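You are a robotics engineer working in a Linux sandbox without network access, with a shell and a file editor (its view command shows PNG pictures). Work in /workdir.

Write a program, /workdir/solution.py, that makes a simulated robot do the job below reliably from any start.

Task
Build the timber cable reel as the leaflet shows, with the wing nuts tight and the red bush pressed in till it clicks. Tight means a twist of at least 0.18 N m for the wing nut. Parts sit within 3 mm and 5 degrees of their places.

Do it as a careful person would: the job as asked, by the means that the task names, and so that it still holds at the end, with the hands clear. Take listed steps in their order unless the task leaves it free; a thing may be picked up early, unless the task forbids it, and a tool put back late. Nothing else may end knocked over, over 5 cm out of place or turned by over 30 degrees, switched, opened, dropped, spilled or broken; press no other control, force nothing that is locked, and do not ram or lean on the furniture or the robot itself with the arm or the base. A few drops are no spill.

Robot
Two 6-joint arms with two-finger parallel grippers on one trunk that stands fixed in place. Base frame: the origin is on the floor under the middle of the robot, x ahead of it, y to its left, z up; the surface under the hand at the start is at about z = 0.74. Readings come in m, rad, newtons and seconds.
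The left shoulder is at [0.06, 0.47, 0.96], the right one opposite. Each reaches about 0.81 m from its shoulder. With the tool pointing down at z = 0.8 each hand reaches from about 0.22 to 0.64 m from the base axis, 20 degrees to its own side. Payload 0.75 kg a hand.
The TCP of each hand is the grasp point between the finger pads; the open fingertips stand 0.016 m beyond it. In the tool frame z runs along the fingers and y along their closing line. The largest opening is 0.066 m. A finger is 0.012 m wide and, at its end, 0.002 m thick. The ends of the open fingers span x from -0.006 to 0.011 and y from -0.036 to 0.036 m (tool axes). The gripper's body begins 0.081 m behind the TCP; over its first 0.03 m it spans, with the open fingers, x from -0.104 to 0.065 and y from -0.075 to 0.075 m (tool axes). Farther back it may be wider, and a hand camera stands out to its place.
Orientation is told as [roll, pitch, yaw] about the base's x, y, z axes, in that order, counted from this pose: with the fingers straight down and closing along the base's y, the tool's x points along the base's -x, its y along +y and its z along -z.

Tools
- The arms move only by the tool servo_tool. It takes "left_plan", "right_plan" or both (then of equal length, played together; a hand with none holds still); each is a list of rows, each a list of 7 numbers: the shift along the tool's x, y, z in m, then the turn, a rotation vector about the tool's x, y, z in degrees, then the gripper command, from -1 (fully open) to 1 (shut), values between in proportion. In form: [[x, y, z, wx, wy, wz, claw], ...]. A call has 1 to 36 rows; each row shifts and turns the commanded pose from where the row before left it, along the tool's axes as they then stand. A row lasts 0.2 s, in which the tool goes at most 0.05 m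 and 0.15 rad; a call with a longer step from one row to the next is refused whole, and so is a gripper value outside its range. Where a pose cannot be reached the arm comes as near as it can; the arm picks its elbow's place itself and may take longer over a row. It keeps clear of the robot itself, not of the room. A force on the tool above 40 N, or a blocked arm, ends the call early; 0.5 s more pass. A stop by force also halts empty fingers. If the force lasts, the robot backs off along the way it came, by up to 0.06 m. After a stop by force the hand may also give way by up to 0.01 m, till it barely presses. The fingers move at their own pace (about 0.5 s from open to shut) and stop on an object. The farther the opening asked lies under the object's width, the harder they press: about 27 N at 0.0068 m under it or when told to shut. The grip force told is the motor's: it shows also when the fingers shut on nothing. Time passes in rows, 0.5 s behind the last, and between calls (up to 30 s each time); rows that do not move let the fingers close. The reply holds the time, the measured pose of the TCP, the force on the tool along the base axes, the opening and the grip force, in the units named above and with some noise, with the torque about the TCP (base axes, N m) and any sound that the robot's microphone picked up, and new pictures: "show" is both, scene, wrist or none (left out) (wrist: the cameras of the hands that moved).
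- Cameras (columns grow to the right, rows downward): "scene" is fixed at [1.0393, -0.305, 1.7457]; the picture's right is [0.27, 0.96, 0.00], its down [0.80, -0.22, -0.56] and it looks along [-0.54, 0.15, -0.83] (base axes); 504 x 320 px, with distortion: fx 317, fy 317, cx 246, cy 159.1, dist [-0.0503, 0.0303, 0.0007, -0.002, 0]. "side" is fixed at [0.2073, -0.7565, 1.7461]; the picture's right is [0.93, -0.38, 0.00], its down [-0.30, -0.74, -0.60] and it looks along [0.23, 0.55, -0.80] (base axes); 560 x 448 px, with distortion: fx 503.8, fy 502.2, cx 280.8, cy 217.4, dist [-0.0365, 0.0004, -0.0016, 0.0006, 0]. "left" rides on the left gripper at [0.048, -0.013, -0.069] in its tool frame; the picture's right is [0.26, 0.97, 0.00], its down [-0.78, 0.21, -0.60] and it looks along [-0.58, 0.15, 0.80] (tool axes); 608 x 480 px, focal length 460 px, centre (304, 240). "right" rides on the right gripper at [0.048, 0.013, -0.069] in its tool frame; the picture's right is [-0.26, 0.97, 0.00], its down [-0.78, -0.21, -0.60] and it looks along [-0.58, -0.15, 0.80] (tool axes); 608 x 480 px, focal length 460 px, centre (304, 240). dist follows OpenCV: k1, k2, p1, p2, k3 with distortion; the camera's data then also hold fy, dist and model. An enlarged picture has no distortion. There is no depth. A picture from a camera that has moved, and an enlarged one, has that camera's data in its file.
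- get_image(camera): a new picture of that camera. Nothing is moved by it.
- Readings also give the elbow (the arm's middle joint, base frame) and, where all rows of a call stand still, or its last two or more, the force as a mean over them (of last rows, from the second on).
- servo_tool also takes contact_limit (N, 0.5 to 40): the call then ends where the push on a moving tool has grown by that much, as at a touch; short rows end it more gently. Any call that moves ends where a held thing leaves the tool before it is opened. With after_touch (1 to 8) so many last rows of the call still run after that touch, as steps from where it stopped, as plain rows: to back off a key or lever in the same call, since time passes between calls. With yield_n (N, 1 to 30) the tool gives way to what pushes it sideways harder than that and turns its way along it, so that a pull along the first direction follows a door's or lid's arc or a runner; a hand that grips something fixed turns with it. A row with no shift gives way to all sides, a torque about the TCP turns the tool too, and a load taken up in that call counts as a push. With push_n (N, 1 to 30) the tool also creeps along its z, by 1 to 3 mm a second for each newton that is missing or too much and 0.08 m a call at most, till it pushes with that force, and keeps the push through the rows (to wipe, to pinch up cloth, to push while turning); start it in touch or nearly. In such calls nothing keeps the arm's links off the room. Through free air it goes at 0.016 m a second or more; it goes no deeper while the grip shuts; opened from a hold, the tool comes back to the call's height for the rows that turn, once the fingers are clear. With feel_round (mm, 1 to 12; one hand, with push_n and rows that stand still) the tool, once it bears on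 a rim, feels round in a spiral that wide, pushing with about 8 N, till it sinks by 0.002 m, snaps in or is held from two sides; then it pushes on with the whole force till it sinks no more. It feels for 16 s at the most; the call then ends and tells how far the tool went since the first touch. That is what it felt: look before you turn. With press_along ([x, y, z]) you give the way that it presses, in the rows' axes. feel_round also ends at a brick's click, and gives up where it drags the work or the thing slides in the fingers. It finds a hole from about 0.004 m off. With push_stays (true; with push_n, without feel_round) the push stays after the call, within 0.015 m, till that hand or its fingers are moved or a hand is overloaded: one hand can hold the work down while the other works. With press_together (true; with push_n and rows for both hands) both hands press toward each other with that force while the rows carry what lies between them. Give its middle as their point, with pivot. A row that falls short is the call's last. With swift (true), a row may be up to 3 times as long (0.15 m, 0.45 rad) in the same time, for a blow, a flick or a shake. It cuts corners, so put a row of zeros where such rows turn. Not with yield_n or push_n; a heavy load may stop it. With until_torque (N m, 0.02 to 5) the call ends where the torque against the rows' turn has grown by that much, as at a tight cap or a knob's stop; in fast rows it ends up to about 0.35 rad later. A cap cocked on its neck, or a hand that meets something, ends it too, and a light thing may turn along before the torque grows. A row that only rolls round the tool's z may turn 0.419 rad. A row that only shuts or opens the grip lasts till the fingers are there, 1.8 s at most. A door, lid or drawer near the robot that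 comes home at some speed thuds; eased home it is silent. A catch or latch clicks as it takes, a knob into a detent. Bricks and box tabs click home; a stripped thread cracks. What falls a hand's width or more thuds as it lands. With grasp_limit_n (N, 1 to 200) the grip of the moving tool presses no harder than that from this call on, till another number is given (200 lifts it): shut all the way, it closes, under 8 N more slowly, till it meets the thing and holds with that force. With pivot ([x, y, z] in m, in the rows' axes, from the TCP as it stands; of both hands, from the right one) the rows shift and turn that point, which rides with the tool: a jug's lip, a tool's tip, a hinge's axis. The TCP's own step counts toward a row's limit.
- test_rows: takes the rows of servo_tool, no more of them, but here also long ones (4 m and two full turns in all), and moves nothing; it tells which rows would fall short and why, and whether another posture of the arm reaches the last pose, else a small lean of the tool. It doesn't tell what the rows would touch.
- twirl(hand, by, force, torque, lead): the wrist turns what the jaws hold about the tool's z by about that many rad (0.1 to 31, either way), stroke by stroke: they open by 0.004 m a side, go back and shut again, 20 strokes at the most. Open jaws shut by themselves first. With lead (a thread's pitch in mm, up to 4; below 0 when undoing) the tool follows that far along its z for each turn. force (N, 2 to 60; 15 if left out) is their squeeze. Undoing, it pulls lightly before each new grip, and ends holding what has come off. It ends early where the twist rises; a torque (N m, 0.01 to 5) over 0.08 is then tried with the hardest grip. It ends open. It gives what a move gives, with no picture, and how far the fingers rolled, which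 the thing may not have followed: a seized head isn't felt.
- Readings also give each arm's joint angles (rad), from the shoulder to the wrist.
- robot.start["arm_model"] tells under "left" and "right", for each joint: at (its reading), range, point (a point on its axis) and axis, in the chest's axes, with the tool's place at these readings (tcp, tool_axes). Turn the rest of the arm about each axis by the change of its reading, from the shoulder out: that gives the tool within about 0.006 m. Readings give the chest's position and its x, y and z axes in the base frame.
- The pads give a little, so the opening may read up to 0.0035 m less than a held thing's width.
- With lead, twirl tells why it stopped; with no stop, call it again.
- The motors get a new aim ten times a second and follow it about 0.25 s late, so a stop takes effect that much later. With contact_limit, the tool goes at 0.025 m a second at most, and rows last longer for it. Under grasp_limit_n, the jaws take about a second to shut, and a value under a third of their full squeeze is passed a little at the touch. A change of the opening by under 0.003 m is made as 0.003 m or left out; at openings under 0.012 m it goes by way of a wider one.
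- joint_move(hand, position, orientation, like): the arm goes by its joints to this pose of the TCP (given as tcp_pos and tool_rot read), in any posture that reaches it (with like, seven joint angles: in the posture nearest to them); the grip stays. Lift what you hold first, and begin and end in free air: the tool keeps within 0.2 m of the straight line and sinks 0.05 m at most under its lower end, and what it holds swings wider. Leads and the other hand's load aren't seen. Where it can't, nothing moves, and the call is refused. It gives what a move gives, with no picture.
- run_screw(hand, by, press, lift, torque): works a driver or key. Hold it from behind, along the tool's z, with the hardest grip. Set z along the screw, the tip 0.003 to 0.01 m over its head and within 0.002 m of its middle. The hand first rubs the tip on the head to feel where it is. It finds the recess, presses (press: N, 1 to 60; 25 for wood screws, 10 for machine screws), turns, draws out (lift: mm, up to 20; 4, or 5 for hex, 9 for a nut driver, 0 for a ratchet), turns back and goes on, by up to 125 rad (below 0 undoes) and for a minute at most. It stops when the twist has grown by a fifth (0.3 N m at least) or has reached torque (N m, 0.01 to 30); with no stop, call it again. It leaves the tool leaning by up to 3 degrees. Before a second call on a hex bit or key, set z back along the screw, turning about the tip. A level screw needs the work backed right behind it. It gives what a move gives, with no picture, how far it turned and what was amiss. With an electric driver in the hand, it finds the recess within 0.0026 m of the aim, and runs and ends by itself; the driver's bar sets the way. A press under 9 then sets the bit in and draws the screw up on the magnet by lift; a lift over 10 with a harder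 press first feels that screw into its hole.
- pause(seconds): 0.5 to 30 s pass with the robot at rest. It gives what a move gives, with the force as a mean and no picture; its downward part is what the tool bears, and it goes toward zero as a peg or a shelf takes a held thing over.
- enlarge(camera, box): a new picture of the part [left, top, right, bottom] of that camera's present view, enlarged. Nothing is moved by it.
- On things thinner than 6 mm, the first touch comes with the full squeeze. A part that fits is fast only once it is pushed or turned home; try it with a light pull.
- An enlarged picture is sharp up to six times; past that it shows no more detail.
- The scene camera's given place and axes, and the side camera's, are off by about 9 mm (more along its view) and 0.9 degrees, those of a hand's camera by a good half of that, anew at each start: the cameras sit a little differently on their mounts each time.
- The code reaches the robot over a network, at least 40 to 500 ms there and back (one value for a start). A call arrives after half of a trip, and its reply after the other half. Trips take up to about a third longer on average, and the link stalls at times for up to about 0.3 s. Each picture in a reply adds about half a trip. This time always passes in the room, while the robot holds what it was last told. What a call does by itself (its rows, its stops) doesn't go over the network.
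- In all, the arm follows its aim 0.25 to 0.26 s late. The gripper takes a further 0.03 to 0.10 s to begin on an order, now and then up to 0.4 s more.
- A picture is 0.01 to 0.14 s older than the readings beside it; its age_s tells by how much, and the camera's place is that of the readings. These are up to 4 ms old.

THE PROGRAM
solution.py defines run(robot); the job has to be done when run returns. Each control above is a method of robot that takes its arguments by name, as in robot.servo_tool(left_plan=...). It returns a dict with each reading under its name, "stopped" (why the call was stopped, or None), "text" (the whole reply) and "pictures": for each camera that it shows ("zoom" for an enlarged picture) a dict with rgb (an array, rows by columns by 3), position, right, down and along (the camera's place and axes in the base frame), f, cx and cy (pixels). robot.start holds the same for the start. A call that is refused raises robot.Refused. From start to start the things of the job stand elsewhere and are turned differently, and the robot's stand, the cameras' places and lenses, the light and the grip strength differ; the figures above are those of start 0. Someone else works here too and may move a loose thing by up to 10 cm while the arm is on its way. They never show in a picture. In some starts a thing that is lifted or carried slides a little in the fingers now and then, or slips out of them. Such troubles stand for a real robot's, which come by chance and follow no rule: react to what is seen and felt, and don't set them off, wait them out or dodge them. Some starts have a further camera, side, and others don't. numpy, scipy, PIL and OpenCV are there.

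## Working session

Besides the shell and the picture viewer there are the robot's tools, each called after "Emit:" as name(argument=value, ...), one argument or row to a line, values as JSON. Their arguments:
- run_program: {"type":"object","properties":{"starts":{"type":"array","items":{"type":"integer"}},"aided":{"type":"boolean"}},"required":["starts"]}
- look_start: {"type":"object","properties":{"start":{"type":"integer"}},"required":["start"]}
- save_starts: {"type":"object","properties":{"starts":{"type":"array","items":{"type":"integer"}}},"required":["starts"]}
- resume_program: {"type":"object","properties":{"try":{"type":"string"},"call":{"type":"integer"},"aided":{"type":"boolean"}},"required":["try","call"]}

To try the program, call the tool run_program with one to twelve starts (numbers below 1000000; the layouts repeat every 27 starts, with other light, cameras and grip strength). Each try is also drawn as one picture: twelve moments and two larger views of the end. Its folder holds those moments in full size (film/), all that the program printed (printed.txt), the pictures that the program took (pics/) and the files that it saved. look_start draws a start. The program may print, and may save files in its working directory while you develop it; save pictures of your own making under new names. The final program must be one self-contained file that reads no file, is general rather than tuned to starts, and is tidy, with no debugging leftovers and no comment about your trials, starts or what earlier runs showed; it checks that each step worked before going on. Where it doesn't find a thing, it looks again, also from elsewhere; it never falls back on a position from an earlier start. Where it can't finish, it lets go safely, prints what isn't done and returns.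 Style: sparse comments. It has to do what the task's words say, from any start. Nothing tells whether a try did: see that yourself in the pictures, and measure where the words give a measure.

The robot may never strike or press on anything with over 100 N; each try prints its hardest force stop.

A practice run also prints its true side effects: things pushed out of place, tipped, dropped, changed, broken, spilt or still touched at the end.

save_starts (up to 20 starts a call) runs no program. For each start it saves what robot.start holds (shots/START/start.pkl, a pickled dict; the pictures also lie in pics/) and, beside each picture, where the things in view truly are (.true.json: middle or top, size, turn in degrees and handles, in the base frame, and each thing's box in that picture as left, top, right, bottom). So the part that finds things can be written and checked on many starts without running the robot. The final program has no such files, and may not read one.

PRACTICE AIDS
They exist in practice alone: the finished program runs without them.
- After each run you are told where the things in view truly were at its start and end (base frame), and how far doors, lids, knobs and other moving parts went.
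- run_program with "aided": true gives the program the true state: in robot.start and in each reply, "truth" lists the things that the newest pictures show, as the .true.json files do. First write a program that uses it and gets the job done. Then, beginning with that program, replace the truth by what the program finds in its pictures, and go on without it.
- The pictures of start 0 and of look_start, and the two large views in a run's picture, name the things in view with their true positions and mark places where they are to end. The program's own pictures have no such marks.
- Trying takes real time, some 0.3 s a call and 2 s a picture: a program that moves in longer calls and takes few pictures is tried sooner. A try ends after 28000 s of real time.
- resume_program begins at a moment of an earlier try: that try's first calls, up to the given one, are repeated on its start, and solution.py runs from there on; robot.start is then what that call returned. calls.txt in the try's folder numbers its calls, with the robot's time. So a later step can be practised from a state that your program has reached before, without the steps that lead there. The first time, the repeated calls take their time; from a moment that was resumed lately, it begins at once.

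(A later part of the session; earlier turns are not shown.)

```bash
cd /workdir; cat src/g_hands.py
```

```text
# ---------------------------------------------------------------- handling

BACK = pose((0, 0, -45 * MM))
TURNS = np.arange(0, 360, 15) * DEG
UPPER_SEAT = flat(0, 0, DECK - PLY)
DECK_SHAPE = upper_flange().shape
for rod in RODS:
    rod_end(DECK_SHAPE, rod, PLY + 4 * MM, ROD_TOP - DECK + PLY)


class Lost(Trouble):
    """A part is not where it was thought to be."""

    def __init__(self, part, place):
        super().__init__('the %s was lost from sight' % part.kind.name)
        self.part, self.place = part, place


class Moved(Trouble):
    """The reel is not where it was thought to be."""

    def __init__(self):
        super().__init__('the reel was lost from sight')


class Workplace:
    """What stands on the bench, and the moves of the hands among it."""

    def __init__(self, robot):
        self.robot = robot
        self.right, self.left = self.arms = [Arm(robot, 'right'), Arm(robot, 'left')]
        self.bench, self.top, self.reel = Bench(), None, None
        self.ground = np.where(CELLS[..., 0] < 0.62, 0.16, 0.36).astype(np.float32)
        self.loose, self.built, self.views = [], [], []

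    @property
    def decked(self):
        return any(kind is UPPER for kind, _ in self.built)

    def things(self, without=None):
        loose = [(part.kind.shape, part.T) for part in self.loose if part is not without and part is not self.right.part]
        return loose + [(kind.shape, self.reel @ seat) for kind, seat in self.built]

    def heights(self, without=None):
        reel = [] if self.reel is None else [(LOWER, self.reel)]
        return np.maximum(self.ground, paint(reel + self.things(without)))

    def final_heights(self, without=None):
        """The heights once the upper flange is on."""
        things = [(part.kind.shape, part.T) for part in self.loose if part is not without and part.kind in SMALL]
        return np.maximum(self.ground, paint(things + [(DECK_SHAPE, self.reel @ UPPER_SEAT)]))

    def access(self, arm, room, T, opening):
        """What it costs the arm to work at T; infinite where it cannot."""
        q = arm.solve(T, -0.035)
        if q is None:
            return np.inf
        cost = (np.arccos(np.clip(-T[2, 2], -1, 1)) ** 2 + 3 * max(0.55 - q[4], 0) + max(abs(q[3]) - 1.2, 0)
                + 0.02 * q[5] ** 2 + 4 * max(abs(q[5]) - 2.4, 0) + 3 * max(2.05 - arm.rest - q[2], 0)
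                + 30 * max(q[1] + 0.1 - arm.limits[1, 1], 0) + room.cost(T, opening))
        if cost == np.inf or any(arm.solve(U, -0.035) is None for U in (T @ BACK, moved(T, Z * 0.035))):
            return np.inf
        if any(meets_trunk(arm.chain(q)[0] @ back, opening, 4 * MM) for back in (np.eye(4), BACK)):
            return np.inf
        return cost if room.cost(T @ BACK, opening) < np.inf else np.inf

    def route(self, arm, goal, margin):
        """Joint readings that take the hand, and what it holds, over everything to the goal; or None."""
        room, start, end = Room(self.heights(arm.part)), arm.tool, arm.solve(goal, -0.06)
        cargo = np.zeros((1, 3)) if arm.part is None else put(arm.held, arm.part.kind.skin)
        opening = max(arm.width, arm.opening)

        def clearance(q, margin):
            T = arm.true(q)
            return room.over(np.vstack(hand_at(T, opening) + (put(T, cargo),)), margin)

        for height in [] if end is None else min(start[2, 3], goal[2, 3]) + np.arange(0, 0.33, 0.025):
            with contextlib.suppress(Trouble):
                up, down = arm.rise(start, height), arm.rise(goal, height)
                middle = arm.across(up[-1] if up else arm.q, down[-1] if down else end)
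                drawn_in = [(q, min(clearance(foot, 2), 0)) for foot, path in ((arm.q, up), (end, down)) for q in path
                            if norm((at(arm.true(q)) - at(arm.true(foot)))[:2]) > 5 * MM]
                if all(clearance(q, margin) > 0.8 * margin * MM for q in [up[-1] if up else arm.q] + middle):
                    if all(clearance(q, 2) > least for q, least in drawn_in) and not any(
                            meets_trunk(arm.chain(q)[0], opening, margin * MM / 2) for q in middle[:-1]):
                        return up + middle + down[-2::-1] + [end] * bool(down)

    def go(self, arm, goal, beside=False, **options):
        if not beside:
            self.park(self.left if arm is self.right else self.right)
        path = self.route(arm, goal, 20) or self.route(arm, goal, 10)
        if path is None:
            raise Trouble('the %s hand finds no free way' % arm.side)
        if not arm.follow(path, **options):
            self.check_hold(arm)
            raise Trouble('the %s arm was stopped on its way' % arm.side)

    def park(self, arm):
        if not arm.parked:
            self.go(arm, pose((0.26, -0.5 * arm.mirror, 1.03), downward(0.3 * arm.mirror)), beside=True)
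            arm.parked = True

    def view_of(self, arm, target, distance, turn=0.0, lean=-0.3, **options):
        """A picture of the target from about that far above it, or None if the arm cannot get one."""
        room, choices = Room(self.heights(arm.part) + 0.03), []
        for yaw, pitch in itertools.product((0, 0.5, -0.5, 1.1, -1.1), np.arange(-0.4, 0.9, 0.2)):
            T = arm.viewpoint(target, downward(bearing(target - arm.base) + turn + yaw, pitch), distance, 150)
            if arm.solve(T, 0.03) is not None and room.cost(T, OPENING) == 0:
                choices.append((abs(yaw) * 0.4 + abs(pitch - lean), T))
        if not choices:
            return None
        arm.opening = OPENING if arm.part is None else 0
        self.go(arm, min(choices, key=lambda choice: choice[0])[1], rest=1, show='wrist', **options)
        return arm.look()

    def see(self, view, part, reach=10 * MM):
        """The part's pose as this picture has it, or None."""
        kind, others = part.kind, self.things(part)
        guess = best_pose([view], kind.shape, part.variants(), square(reach, max(1.2 * MM, reach / 10)), 3, others)[1]
        guess = best_pose([view], kind.shape, [guess], square(reach / 8, reach / 24), 2, others)[1]
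        tilt = 0.008 if part.rest is kind.rests[0] else 0.1
        spread = [5 * MM, 5 * MM, 5 * MM, tilt, tilt, 0.01 if kind.is_round and tilt < 0.01 else 0.15]
        towards = unit(view.eye - part.middle)
        fits = [Fit([view], kind.shape, moved(guess, towards * d * MM), spread, (9, 5, 3, 2), others, pivot=kind.middle)
                for d in (0, -5, 5)]
        fit = max(fits, key=lambda fit: fit.share)
        log('  see', kind.name, round(fit.share, 2), fit.seen, gap(fit.T, part.T) * 1e3)
        snap('see', view, [(kind.shape, fit.T)], others)
        if fit.share > 0.5 and fit.seen > 25:
            return ranged(fit.T, part.T, kind.grasps[0].contact, view.eye, np.array([1, 1, 1.2 * MM]))

    def see_reel(self, view, held=(), reach=6 * MM):
        """The reel's pose as this picture has it, or None."""
        shape, seat = (DECK_SHAPE, UPPER_SEAT) if self.decked else (LOWER, np.eye(4))
        others = [thing for thing in self.things(view.arm.part) if thing[0] is not UPPER.shape or not self.decked]
        others += list(held)
        guess = best_pose([view], shape, [self.reel @ seat], square(reach, max(1.5 * MM, reach / 12)), 3, others)[1]
        fits = [Fit([view], shape, T, [4 * MM, 4 * MM, 3 * MM, 0.006, 0.006, 0.03], (8, 5, 3, 2), others, pivot=Z * PLY)
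                for T in (guess, self.reel @ seat)]
        fit = max(fits, key=lambda fit: fit.share)
        log('  reel', round(fit.share, 2), fit.seen, gap(fit.T, self.reel @ seat) * 1e3)
        snap('reel', view, [(shape, fit.T)] + list(held), others)
        unmoved = fit.seen > 40 and norm(at(fit.T) - at(self.reel @ seat)) < 3 * MM
        return fit.T @ inv(seat) if fit.share > (0.55 if unmoved else 0.68) and fit.seen > 15 else None

    def see_held(self, arm, view):
        """Finds how the part lies in the fingers."""
        self.check_hold(arm)
        kind, contact, axes = arm.part.kind, arm.grasp.contact, view.tool[:3, :3]
        known = view.tool @ arm.held
        shifts, starts = square(12 * MM, 1.5 * MM) @ axes[:, [0, 2, 1]].T, []
        for a in np.r_[-24:-4:4, -4:4:2, 4:25:4] * DEG:
            turned = known @ pose(contact) @ pose(R=rot(arm.held[1, :3] * a)) @ pose(-contact)
            starts.append(best_pose([view], kind.close_up, [turned], shifts, 4))
        starts = [known] + [T for _, T in sorted(starts, key=lambda start: -start[0])[:4]]
        spread = np.array([2 * MM, 0.8 * MM, 2 * MM, 0.012, 0.04, 0.015])
        spread[3::2] += 0.1 * np.abs(arm.held[::2, 2]) * (kind is NUT)
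        fits = [Fit([view], kind.close_up, T, spread, (12, 7, 4, 2.5), axes=axes, pivot=contact, blunt=2) for T in starts]
        fit = max(fits, key=lambda fit: fit.share * min(fit.seen / (fits[0].seen + 1), 1) + 0.05 * (fit is fits[0]))
        found, turned = fit.T, norm(np.cross(fit.T[:3, 2], known[:3, 2]))
        if turned < 0.075:
            spread[4] = 0.012
            found = Fit([view], kind.close_up, found, spread, (5, 3), axes=axes, prior=known, pivot=contact, blunt=6).T
        log('  held', [round(f.share, 2) for f in fits], fit.seen, gap(inv(view.tool) @ found @ pose(contact), arm.held @ pose(contact)) * 1e3)
        snap('held', view, [(kind.close_up, found)], (), arm)
        if fit.share > (0.4 if turned < 0.075 else 0.58) and fit.seen > 15:
            arm.held = inv(view.tool) @ ranged(found, known, contact, view.eye, np.array([1.5, 1, 2.5]) * MM, axes)
        return kind.shape, view.tool @ arm.held

    def check_hold(self, arm):
        if arm.part is not None and not -5 * MM < arm.width - arm.grasp.width < 2 * MM:
            part, place = arm.part, at(arm.tool)
            log('  width', arm.width)
            if arm.width > 2 * MM:
                raise Trouble('the %s sits badly in the fingers' % part.kind.name)
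            arm.part, arm.load = None, 0.0
            raise Lost(part, place)

    def hold_on(self, part, seen, grasp):
        """The tool's pose for that grasp, and whether the fingertips then stand on the part's support."""
        resting = part.seated(seen, part.support)
        rolled = rotvec(seen[:3, :3] @ resting[:3, :3].T)
        goal = nudge(seen @ pose(grasp.contact), np.r_[0, 0, 0, -0.4 * rolled]) @ pose(-grasp.contact) @ grasp.T
        tips = put(goal, np.vstack(fingers(FINGER, grasp.opening)))
        lowest = tips[tips[:, 2].argmin()]
        floor = BENCH + self.heights(part)[cell_of(lowest)] + put(seen, part.kind.middle)[2] - part.middle[2]
        return moved(goal, Z * max(floor - lowest[2], 0)), lowest[2] < floor + 1.5 * MM

    def pick(self, arm, part, grasp):
        kind = part.kind
        log('pick', arm.side, kind.name, at(part.T) * 1e3, 'tilt', round(grasp.tilt / DEG), 'q', arm.solve(part.T @ grasp.T))
        part.failed.append(grasp)
        arm.opening = grasp.opening
        self.go(arm, part.T @ grasp.T @ BACK, rest=1, show='wrist')
        seen = self.see(arm.look(), part)
        seen = self.see(arm.look(), part, 25 * MM) if seen is None else seen
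        if seen is None:
            raise Lost(part, part.middle)
        goal, flush = self.hold_on(part, seen, grasp)
        part.T = part.seated(seen, part.support)
        arm.glide(goal @ pose((0, 0, -10 * MM)), 0.018)
        arm.settle(goal @ pose((0, 0, -10 * MM)), within=1.3 * MM, upright=3 * MM, tries=3)
        if flush:
            arm.touch_down(goal)
        else:
            arm.glide(goal, 0.01)
            arm.settle(goal, within=1.3 * MM, upright=min(1.2 * MM + kind.radius / 40, 2.5 * MM), tries=4)
        miss = gap(arm.tool, goal)
        if norm(miss[:3]) > 5 * MM:
            raise Trouble('the fingers do not get round the %s' % kind.name)
        arm.opening = 0
        arm.send([np.zeros(6)] * 2)
        contact = put(inv(arm.tool) @ seen, grasp.contact) * (1, 0, 1)
        R = (inv(arm.tool) @ seen)[:3, :3]
        R = R if kind is NUT else swing(R @ grasp.T[:3, 1], Y) @ R
        arm.part, arm.grasp, arm.held = part, grasp, pose(contact - R @ grasp.contact, R)
        log('  grip', round(arm.width * 1e3, 1), arm.reply[arm.side + '_grasp_force'], miss * 1e3)
        if abs(arm.width - grasp.width + 1.5 * MM) > 3.2 * MM:
            arm.part = None
            raise Trouble('the fingers missed the %s' % kind.name)
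        lifted = moved(arm.tool, Z * 0.03)
        arm.load = kind.weight
        arm.glide(lifted, 0.012)
        self.check_hold(arm)

    def let_go(self, arm, room=6 * MM):
        """Opens the fingers and draws them back; gives the pose that the part had."""
        T, start = arm.tool @ arm.held, arm.tool
        arm.grip(min(arm.grasp.width + 2 * room, OPENING))
        arm.part, arm.load = None, 0.0
        arm.glide(arm.raised(start @ BACK, 0), 0.015)
        return T

    def set_down(self, arm, goal, rest):
        part = arm.part
        log('set', arm.side, at(goal) * 1e3, 'q', arm.solve(goal @ inv(arm.held)))
        self.go(arm, moved(goal @ inv(arm.held), Z * 0.03), rest=1, show='wrist')
        self.see_held(arm, arm.look())
        tool, room = goal @ inv(arm.held), Room(self.heights(part))
        tool = moved(tool, Z * np.clip(-room.over(hand_at(tool, arm.grasp.opening)[0], 2), 0, 5 * MM))
        if room.cost(moved(tool, Z * 2 * MM), arm.width) == np.inf:
            raise Trouble('the %s has turned in the fingers' % part.kind.name)
        arm.glide(moved(tool, Z * 7 * MM), 0.015)
        arm.settle(moved(tool, Z * 7 * MM), within=3 * MM, upright=3 * MM, tries=2)
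        arm.touch_down(tool)
        self.check_hold(arm)
        part.rest, part.failed = rest, []
        part.T = part.seated(self.let_go(arm), (goal @ inv(rest.T))[2, 3])

    def spots(self, part, arms, taken=None, count=16):
        """Free places for the part within reach of those arms, with their costs."""
        heights, radius = self.heights(part), part.rest.extent if part.kind is not TUBE else 0.013
        if part.kind in SMALL and taken is None:
            heights = np.maximum(heights, self.final_heights(part))
        allowed = self.top & (True if taken is None else ~taken)
        on_board = allowed & (np.abs(heights - BOARD_TOP) < 0.5 * MM) & (part.kind in SMALL)
        free, levels = np.maximum(depth_in(allowed & (heights == 0)), depth_in(on_board)), on_board * BOARD_TOP
        cost = 25 * np.maximum(radius + 0.035 - free, 0) + 6 * np.maximum(0.1 - depth_in(heights < 0.06), 0)
        cost[free < radius + 0.008] = np.inf
        if self.decked and part.kind in (WASHER, NUT):
            deck = (np.abs(distance_to(at(self.reel)) - 0.099) < CELL) & (grown(heights, 0.028) < DECK + 3 * MM)
            cost[deck], levels[deck] = 0, DECK
        rank = cost + 8 * np.maximum(0.28 - CELLS[..., 0], 0)
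        for arm in arms:
            span = distance_to(arm.base)
            rank += (10 if arm is self.right else 5) * np.maximum(span - 0.5, 0) + 5 * np.maximum(0.4 - span, 0)
            rank[span > 0.75] = np.inf
        found = []
        while len(found) < count and rank.min() < np.inf:
            best = np.unravel_index(rank.argmin(), rank.shape)
            found.append((float(cost[best] + rank[best]) / 2, np.r_[CELLS[best], BENCH + levels[best]]))
            rank[distance_to(CELLS[best]) < 0.03] = np.inf
        return found

    def takes(self, arm, room, part, grasps):
        costs = [(self.access(arm, room, part.T @ grasp.T, grasp.opening) + grasp.cost + 2 * part.failed.count(grasp), grasp)
                 for grasp in grasps]
        return sorted((pair for pair in costs if pair[0] < np.inf), key=lambda pair: pair[0])

    def best_move(self, arm, room, part, grasps, goals, leaning=1.65, opening=None, onward=None):
        """The cost, grasp and goal of the easiest way to take the part to one of the (cost, pose) goals."""
        choices, later = [], {}
        for cost, grasp in self.takes(arm, room, part, grasps):
            for k, (more, goal) in enumerate(goals):
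                tilt = np.arccos(np.clip(-goal[2, :3] @ grasp.T[:3, 2], -1, 1))
                choices += [(cost + more + tilt ** 2, cost + more, grasp, goal, k)] * bool(tilt < leaning)
        best = np.inf, None, None
        for least, cost, grasp, goal, k in sorted(choices, key=lambda choice: choice[0])[:8000]:
            if least > best[0] - 0.25 or len(later) > 24 and best[0] < 6:
                break
            if least + later.get(k, 0) < best[0]:
                cost += self.access(arm, room, goal @ grasp.T, opening or grasp.opening)
                if cost < best[0] and onward and k not in later:
                    later[k] = onward(goal)
                if cost + later.get(k, 0) < best[0]:
                    best = cost + later.get(k, 0), grasp, goal
        return best

    def plan_shift(self, part, use=None, taken=None):
        """The best way to move the part off the taken cells, or else to where its use costs least."""
        kind, room, plans = part.kind, Room(self.heights(part)), []
        steep = [grasp for grasp in kind.grasps if grasp.tilt < 1.1]

        def onward(rest, goal):
            there = Part(kind, goal, rest)
            if rest is part.rest and norm(there.middle - part.middle) < 0.02 and norm(gap(goal, part.T)[3:]) < 0.5:
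                return np.inf
            cost = use(room, there)[0] if use and rest is kind.rests[0] else np.inf
            if cost < 3:
                return 0.8 * cost
            arms = [self.right] if rest is kind.rests[0] and taken is None else self.arms
            again = min([cost for arm in arms for cost, _ in self.takes(arm, room, there, steep)] + [np.inf])
            return 0.8 * min(cost, again + (3 + part.hops) * bool(use and rest is kind.rests[0]))

        for arm in self.arms:
            if norm((part.middle - arm.base)[:2]) < 0.8:
                spots = self.spots(part, {arm, self.right} if taken is None else {arm}, taken)
                for rest in {kind.rests[0], part.rest}:
                    extra = (rest is not kind.rests[0]) * (2.5 + part.hops) + 0.6 * (arm is self.left)
                    goals = [(cost + extra, flat(*spot, yaw) @ rest.T) for cost, spot in spots for yaw in TURNS]
                    cost, grasp, goal = self.best_move(arm, room, part, kind.grasps, goals,
                                                       onward=functools.partial(onward, rest))
                    plans += [(cost, arm, grasp, goal, rest)] * bool(cost < np.inf)
        log('shift', part.kind.name, [(plan[1].side, round(float(plan[0]), 2)) for plan in plans])
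        return min(plans, key=lambda plan: plan[0])[1:] if plans else None

    def shift(self, part, use=None, taken=None):
        """Moves the part to a better place. False if there is no way to."""
        plan = self.plan_shift(part, use, taken)
        if plan:
            arm, grasp, goal, rest = plan
            self.pick(arm, part, grasp)
            self.set_down(arm, goal, rest)
            part.hops += 1
        return bool(plan)

    def free_hemmed_in(self):
        """Moves a small part that the finished reel would make hard to get at. False if there is none."""
        def effort(part, heights):
            room = Room(heights)
            return min([cost for arm in self.arms for cost, _ in self.takes(arm, room, part, part.kind.grasps)] + [9])

        for part in self.loose:
            if part.kind in SMALL and part.hops + len(part.failed) < 2:
                later = effort(part, self.final_heights(part))
                if later > 2.2 and effort(part, self.heights(part)) < later - 1 and self.shift(part):
                    return True
        return False
```

```bash
cd /workdir; cat src/h_survey.py
```

```text
# ---------------------------------------------------------------- getting ready

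LOOKOUTS = [(0.36, 0.08), (0.56, 0.08), (0.56, 0.33), (0.36, 0.33), (0.36, 0.58), (0.54, 0.58)]
AS_LAID_OUT = {TUBE: (0, 0), STAVE: (0, 6), UPPER: (0, 0), WASHER: (0, 16), NUT: (1, 3), BUSH: (0, 0)}
WITHIN_REACH = 0.478


class Site(Workplace):
    """Finds the parts and brings the lower flange within the right arm's reach."""

    def lookouts(self, arm):
        return [np.array([x, -y * arm.mirror, BENCH]) for x, y in LOOKOUTS]

    def reel_guesses(self):
        for arm in self.arms:
            self.park(arm)
        cameras = [name for name in ('scene', 'side') if name in self.robot.start['pictures']]
        views = [View(self.robot.get_image(camera=name)['pictures'][name]) for name in cameras]
        yield from sorted((disc for view in views for disc in wooden_discs(view)), key=lambda disc: -disc[0])
        for arm in self.arms:
            for target in self.lookouts(arm):
                view = self.view_of(arm, target, 0.45)
                yield from wooden_discs(view) if view else []

    def first_sight(self):
        for _, guess in self.reel_guesses():
            view = self.view_of(self.right, at(guess), 0.38)
            fit = view and rough_lower(view, guess, 0.08)
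            log('first sight', at(guess), fit and fit.share)
            if fit and fit.share > 0.62 and fit.seen > 150:
                return view, fit.T
        raise Trouble('the lower flange was not found')

    def calibrate(self, attempt):
        calibration = Calibration(self.arms, None)
        calibration.add(*self.first_sight())
        for arm in self.arms:
            views = [view for view in calibration.sightings if view.arm is arm]
            for seed, count in enumerate((8, 4, 0)):
                if not count:
                    raise Trouble('the sightings of the lower flange do not agree')
                for q in calibration.stations(arm, Room(self.ground), count, seed + 3 * attempt):
                    self.go(arm, arm.true(q), rest=1, show='wrist')
                    views.append(arm.look())
                    fit = rough_lower(views[-1], calibration.flange, 0.06)
                    log('  station', round(fit.share, 2), fit.seen, gap(fit.T, calibration.flange) * 1e3)
                    views[-1].shed()
                    if fit.share > 0.65 and fit.seen > 150:
                        calibration.add(views[-1], fit.T)
                        calibration.solve()
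                calibration.add_fingers(views)
                calibration.solve()
                arm.doubt = 13
                calibration.revise(views)
                calibration.solve()
                misses = calibration.misses([arm])
                log('calibrated', arm.side, len(misses), np.linalg.norm(misses, axis=-1), arm.error * 1e3, at(calibration.flange) * 1e3)
                if sum(norm(miss) < 6 for miss in misses) >= max(7, 0.75 * len(misses)):
                    break
            self.views += views + self.overview(arm)
        self.reel = calibration.flange

    def overview(self, arm, turn=0.0, distance=0.42):
        views = [view for view in (self.view_of(arm, target, distance, turn) for target in self.lookouts(arm)) if view]
        for view in views:
            view.wide = True
        return views

    def placed(self, kind):
        return [part for part in self.loose if part.kind is kind]

    def missing(self, kind):
        return kind.count - len(self.placed(kind)) - sum(other is kind for other, _ in self.built)

    def enter(self, parts):
        """Takes up those of the found parts that are not yet known."""
        for part in parts:
            known = [other.middle for other in self.placed(part.kind)]
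            known += [put(self.reel @ seat, kind.middle) for kind, seat in self.built if kind is part.kind]
            new = all(norm((part.middle - middle)[:2]) > min(part.kind.radius, 0.02) for middle in known)
            log('  found', part.kind.name, round(part.score, 2), part.middle * 1e3, part.kind.rests.index(part.rest), new)
            if new and part.score > 0.36 and self.missing(part.kind) > 0:
                self.loose.append(part)

    def survey(self):
        for attempt in range(3):
            try:
                self.views = []
                self.calibrate(attempt)
                break
            except Trouble:
                if attempt == 2:
                    raise
        for view in self.views:
            view.refresh()
        for arm in self.arms:
            self.bench.learn_tint([view for view in self.views if view.arm is arm and not view.wide], self.reel)
        views = [view for view in self.views if view.wide]
        for attempt in range(3):
            for kind, (rest, support) in AS_LAID_OUT.items():
                if self.missing(kind):
                    self.enter(find_parts(views, kind, [kind.rests[rest]], [BENCH + support * MM]))
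            if attempt == 2 or not any(self.missing(kind) for kind in KINDS):
                break
            views = [view for view in self.views if not view.wide]
            if attempt:
                views = self.overview(self.left, 0.9, 0.36) + self.overview(self.right, -0.9, 0.36)
                self.views += views
        while self.views:
            self.bench.add(self.views.pop())
        self.map_ground()

    def map_ground(self):
        """Places the stave rack and the washer board by what stands on them, and the leaflet."""
        staves, washers = (np.array([part.middle for part in self.placed(kind)]) for kind in (STAVE, WASHER))
        if len(staves) < 5 or len(washers) < 2:
            raise Trouble('the staves and washers were not found')
        yaw = np.angle(np.sum([np.exp(2j * yaw_of(part.T)) for part in self.placed(STAVE)]) * -1) / 2
        spread = staves @ rot(Z * yaw)
        rack = flat(*(rot(Z * yaw) @ (spread.min(0) + spread.max(0)) / 2)[:2], BENCH, yaw)
        offset = np.median(put(inv(rack), washers)[:, 0])
        holders = paint([(RACK, rack), (BOARD, rack @ flat(offset, 0, 0, np.pi * (offset > 0)))])
        self.top = self.bench.top(np.maximum(holders, paint([(LOWER, self.reel)] + self.things())) > 0)
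        self.ground = np.maximum(holders, self.bench.leaflet(self.top))
        for part in self.placed(NUT):
            under = np.median(holders[cell_of(put(part.T, NUT.skin))])
            part.T = part.seated(part.T, BENCH + min(under, 8 * MM))
        log('rack', at(rack) * 1e3, yaw / DEG, offset)

    def sweep(self, target):
        """The cells that the lower flange passes on its way to the target."""
        start, way = at(self.reel)[:2], (target - at(self.reel))[:2]
        share = np.clip((CELLS - start) @ way / (way @ way + 1e-9), 0, 1)
        return np.linalg.norm(CELLS - start - share[..., None] * way, axis=2) < RIM_RADIUS + 0.02

    def building_site(self):
        """The best place for the lower flange: near the right arm, with room left to hand parts over."""
        here, small = at(self.reel), [part for part in self.loose if part.kind is not UPPER]
        fixed = np.maximum(self.ground, paint([(UPPER.shape, part.T) for part in self.placed(UPPER)])) > 0
        clear, inside = depth_in(~fixed), depth_in(self.top)
        free = depth_in(self.top & ~fixed & (paint(self.things()) == 0))
        handover = (12 * np.maximum(distance_to(self.right.base) - 0.5, 0) + 25 * np.maximum(0.06 - free, 0)
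                    + 5 * np.maximum(distance_to(self.left.base) - 0.5, 0) + 9 * (free < 0.04))
        places, handover = CELLS[::3, ::3][handover[::3, ::3] < 4], handover[::3, ::3][handover[::3, ::3] < 4]
        choices = []
        for span, turn in itertools.product(np.arange(0.42, 0.475, 0.01), np.arange(-0.5, 0.5, 0.015)):
            target = self.right.base * (1, 1, 0) + span * heading(bearing(here - self.right.base) + turn) + Z * BENCH
            path = here + np.linspace(0, 1, 30)[:, None] * (target - here)
            room = clear[cell_of(path)]
            if inside[cell_of(target)] > 0.1 and room.min() > min(room[0] - 3 * MM, 0.128):
                blockers = sum(np.linalg.norm(path - part.middle, axis=1).min() < 0.165 for part in small if part.kind is not STAVE)
                passing = np.min(handover[np.linalg.norm(places - target[:2], axis=1) > 0.175], initial=4)
                cost = (3 * norm(target - here) + 0.3 * blockers + passing + 15 * max(span - 0.455, 0)
                        + 30 * max(0.145 - room[-1], 0) + 30 * max(0.125 - inside[cell_of(target)], 0))
                choices.append((cost, target))
        if not choices:
            raise Trouble('there is no room for the reel within reach')
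        log('site', *min(choices, key=lambda choice: choice[0]))
        return min(choices, key=lambda choice: choice[0])[1]

    def bring_near(self):
        """One step toward the building site: a part out of the way, or a pull on the flange."""
        target = self.building_site()
        swept = self.sweep(target)
        for part in self.loose:
            if part.kind not in (UPPER, STAVE) and swept[cell_of(put(part.T, part.kind.skin))].any():
                if self.ground[cell_of(part.middle)] == 0 and self.shift(part, taken=grown(swept.astype(np.uint8), 0.02) > 0):
                    return
        self.drag(target)

    def drag(self, target):
        arm, room, way = self.right, Room(self.heights()), target - at(self.reel)
        choices = []
        for rod, turn, pitch in itertools.product(RODS, (0, 0.8, -0.8), (0, 0.25, 0.5, 0.75)):
            R = downward(bearing(at(self.reel) - arm.base) + turn, pitch)
            T = pose(put(self.reel, rod + Z * (ROD_TOP - 0.022)) - R @ (PAD, 0, TIP - 6 * MM), R)
            cost = self.access(arm, room, T, 0.034) + self.access(arm, Room(self.ground), moved(T, way), 0.034)
            choices.append((cost - 2 * unit(self.reel[:3, :3] @ rod) @ unit(way), inv(self.reel) @ T))
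        cost, hold = min(choices, key=lambda choice: choice[0])
        if cost == np.inf:
            raise Trouble('no rod of the lower flange is within reach')
        arm.opening = 0.034
        self.go(arm, self.reel @ hold @ BACK, rest=1, show='wrist')
        goal = self.sight_reel(arm.look()) @ hold
        if norm(target - at(self.reel) - way) < 0.01:
            arm.glide(goal, 0.015)
            arm.settle(goal, within=1.5 * MM, upright=4 * MM, tries=3)
            arm.opening = 0
            arm.send([np.zeros(6)] * 2)
            log('drag', way * 1e3, arm.width)
            if 3 * MM < arm.width < 11 * MM:
                start = arm.tool
                arm.glide(moved(start, way), 0.008)
                self.reel = moved(self.reel, (at(arm.tool) - at(start)) * (1, 1, 0))
            arm.grip(0.034)
            arm.glide(arm.raised(arm.tool @ BACK, 0), 0.015)
            self.find_reel()

    def find_reel(self):
        """Looks for the reel near its last place, and takes it to have turned by the least that fits."""
        shape, seat = (DECK_SHAPE, UPPER_SEAT) if self.decked else (LOWER, np.eye(4))
        for arm, turn in itertools.product([arm for arm in self.arms if arm.part is None], (0, 0.9, -0.9)):
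            view = self.view_of(arm, at(self.reel @ seat), 0.36, turn)
            if view:
                T = best_pose([in_wood(view)], OUTLINE, [self.reel @ seat], square(0.13, 5 * MM), 5)[1]
                T = Fit([view], RIM, T, [0.02, 0.02, 2 * MM, 0.01, 0.01, 0.001], (14, 8, 4, 2)).T
                turns = [flat(T[0, 3], T[1, 3], BENCH, yaw_of(self.reel) + a) for a in np.arange(-44, 45, 2) * DEG]
                scores = [best_pose([view], shape, [U @ seat], square(2 * MM, 2 * MM), 2.5, self.on_reel(U))[0] for U in turns]
                last, self.reel = self.reel, turns[int(np.argmax(scores))]
                try:
                    return self.sight_reel(view)
                except Moved:
                    self.reel = last
        raise Moved()

    def on_reel(self, reel):
        return [(kind.shape, reel @ seat) for kind, seat in self.built if kind is not UPPER]

    def sight_reel(self, view, held=(), reach=6 * MM):
        """The reel's pose as this picture has it; it is also kept for later."""
        seen = self.see_reel(view, held, reach)
        if seen is None:
            raise Moved()
        self.reel = flat(seen[0, 3], seen[1, 3], BENCH, yaw_of(seen))
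        return seen
```

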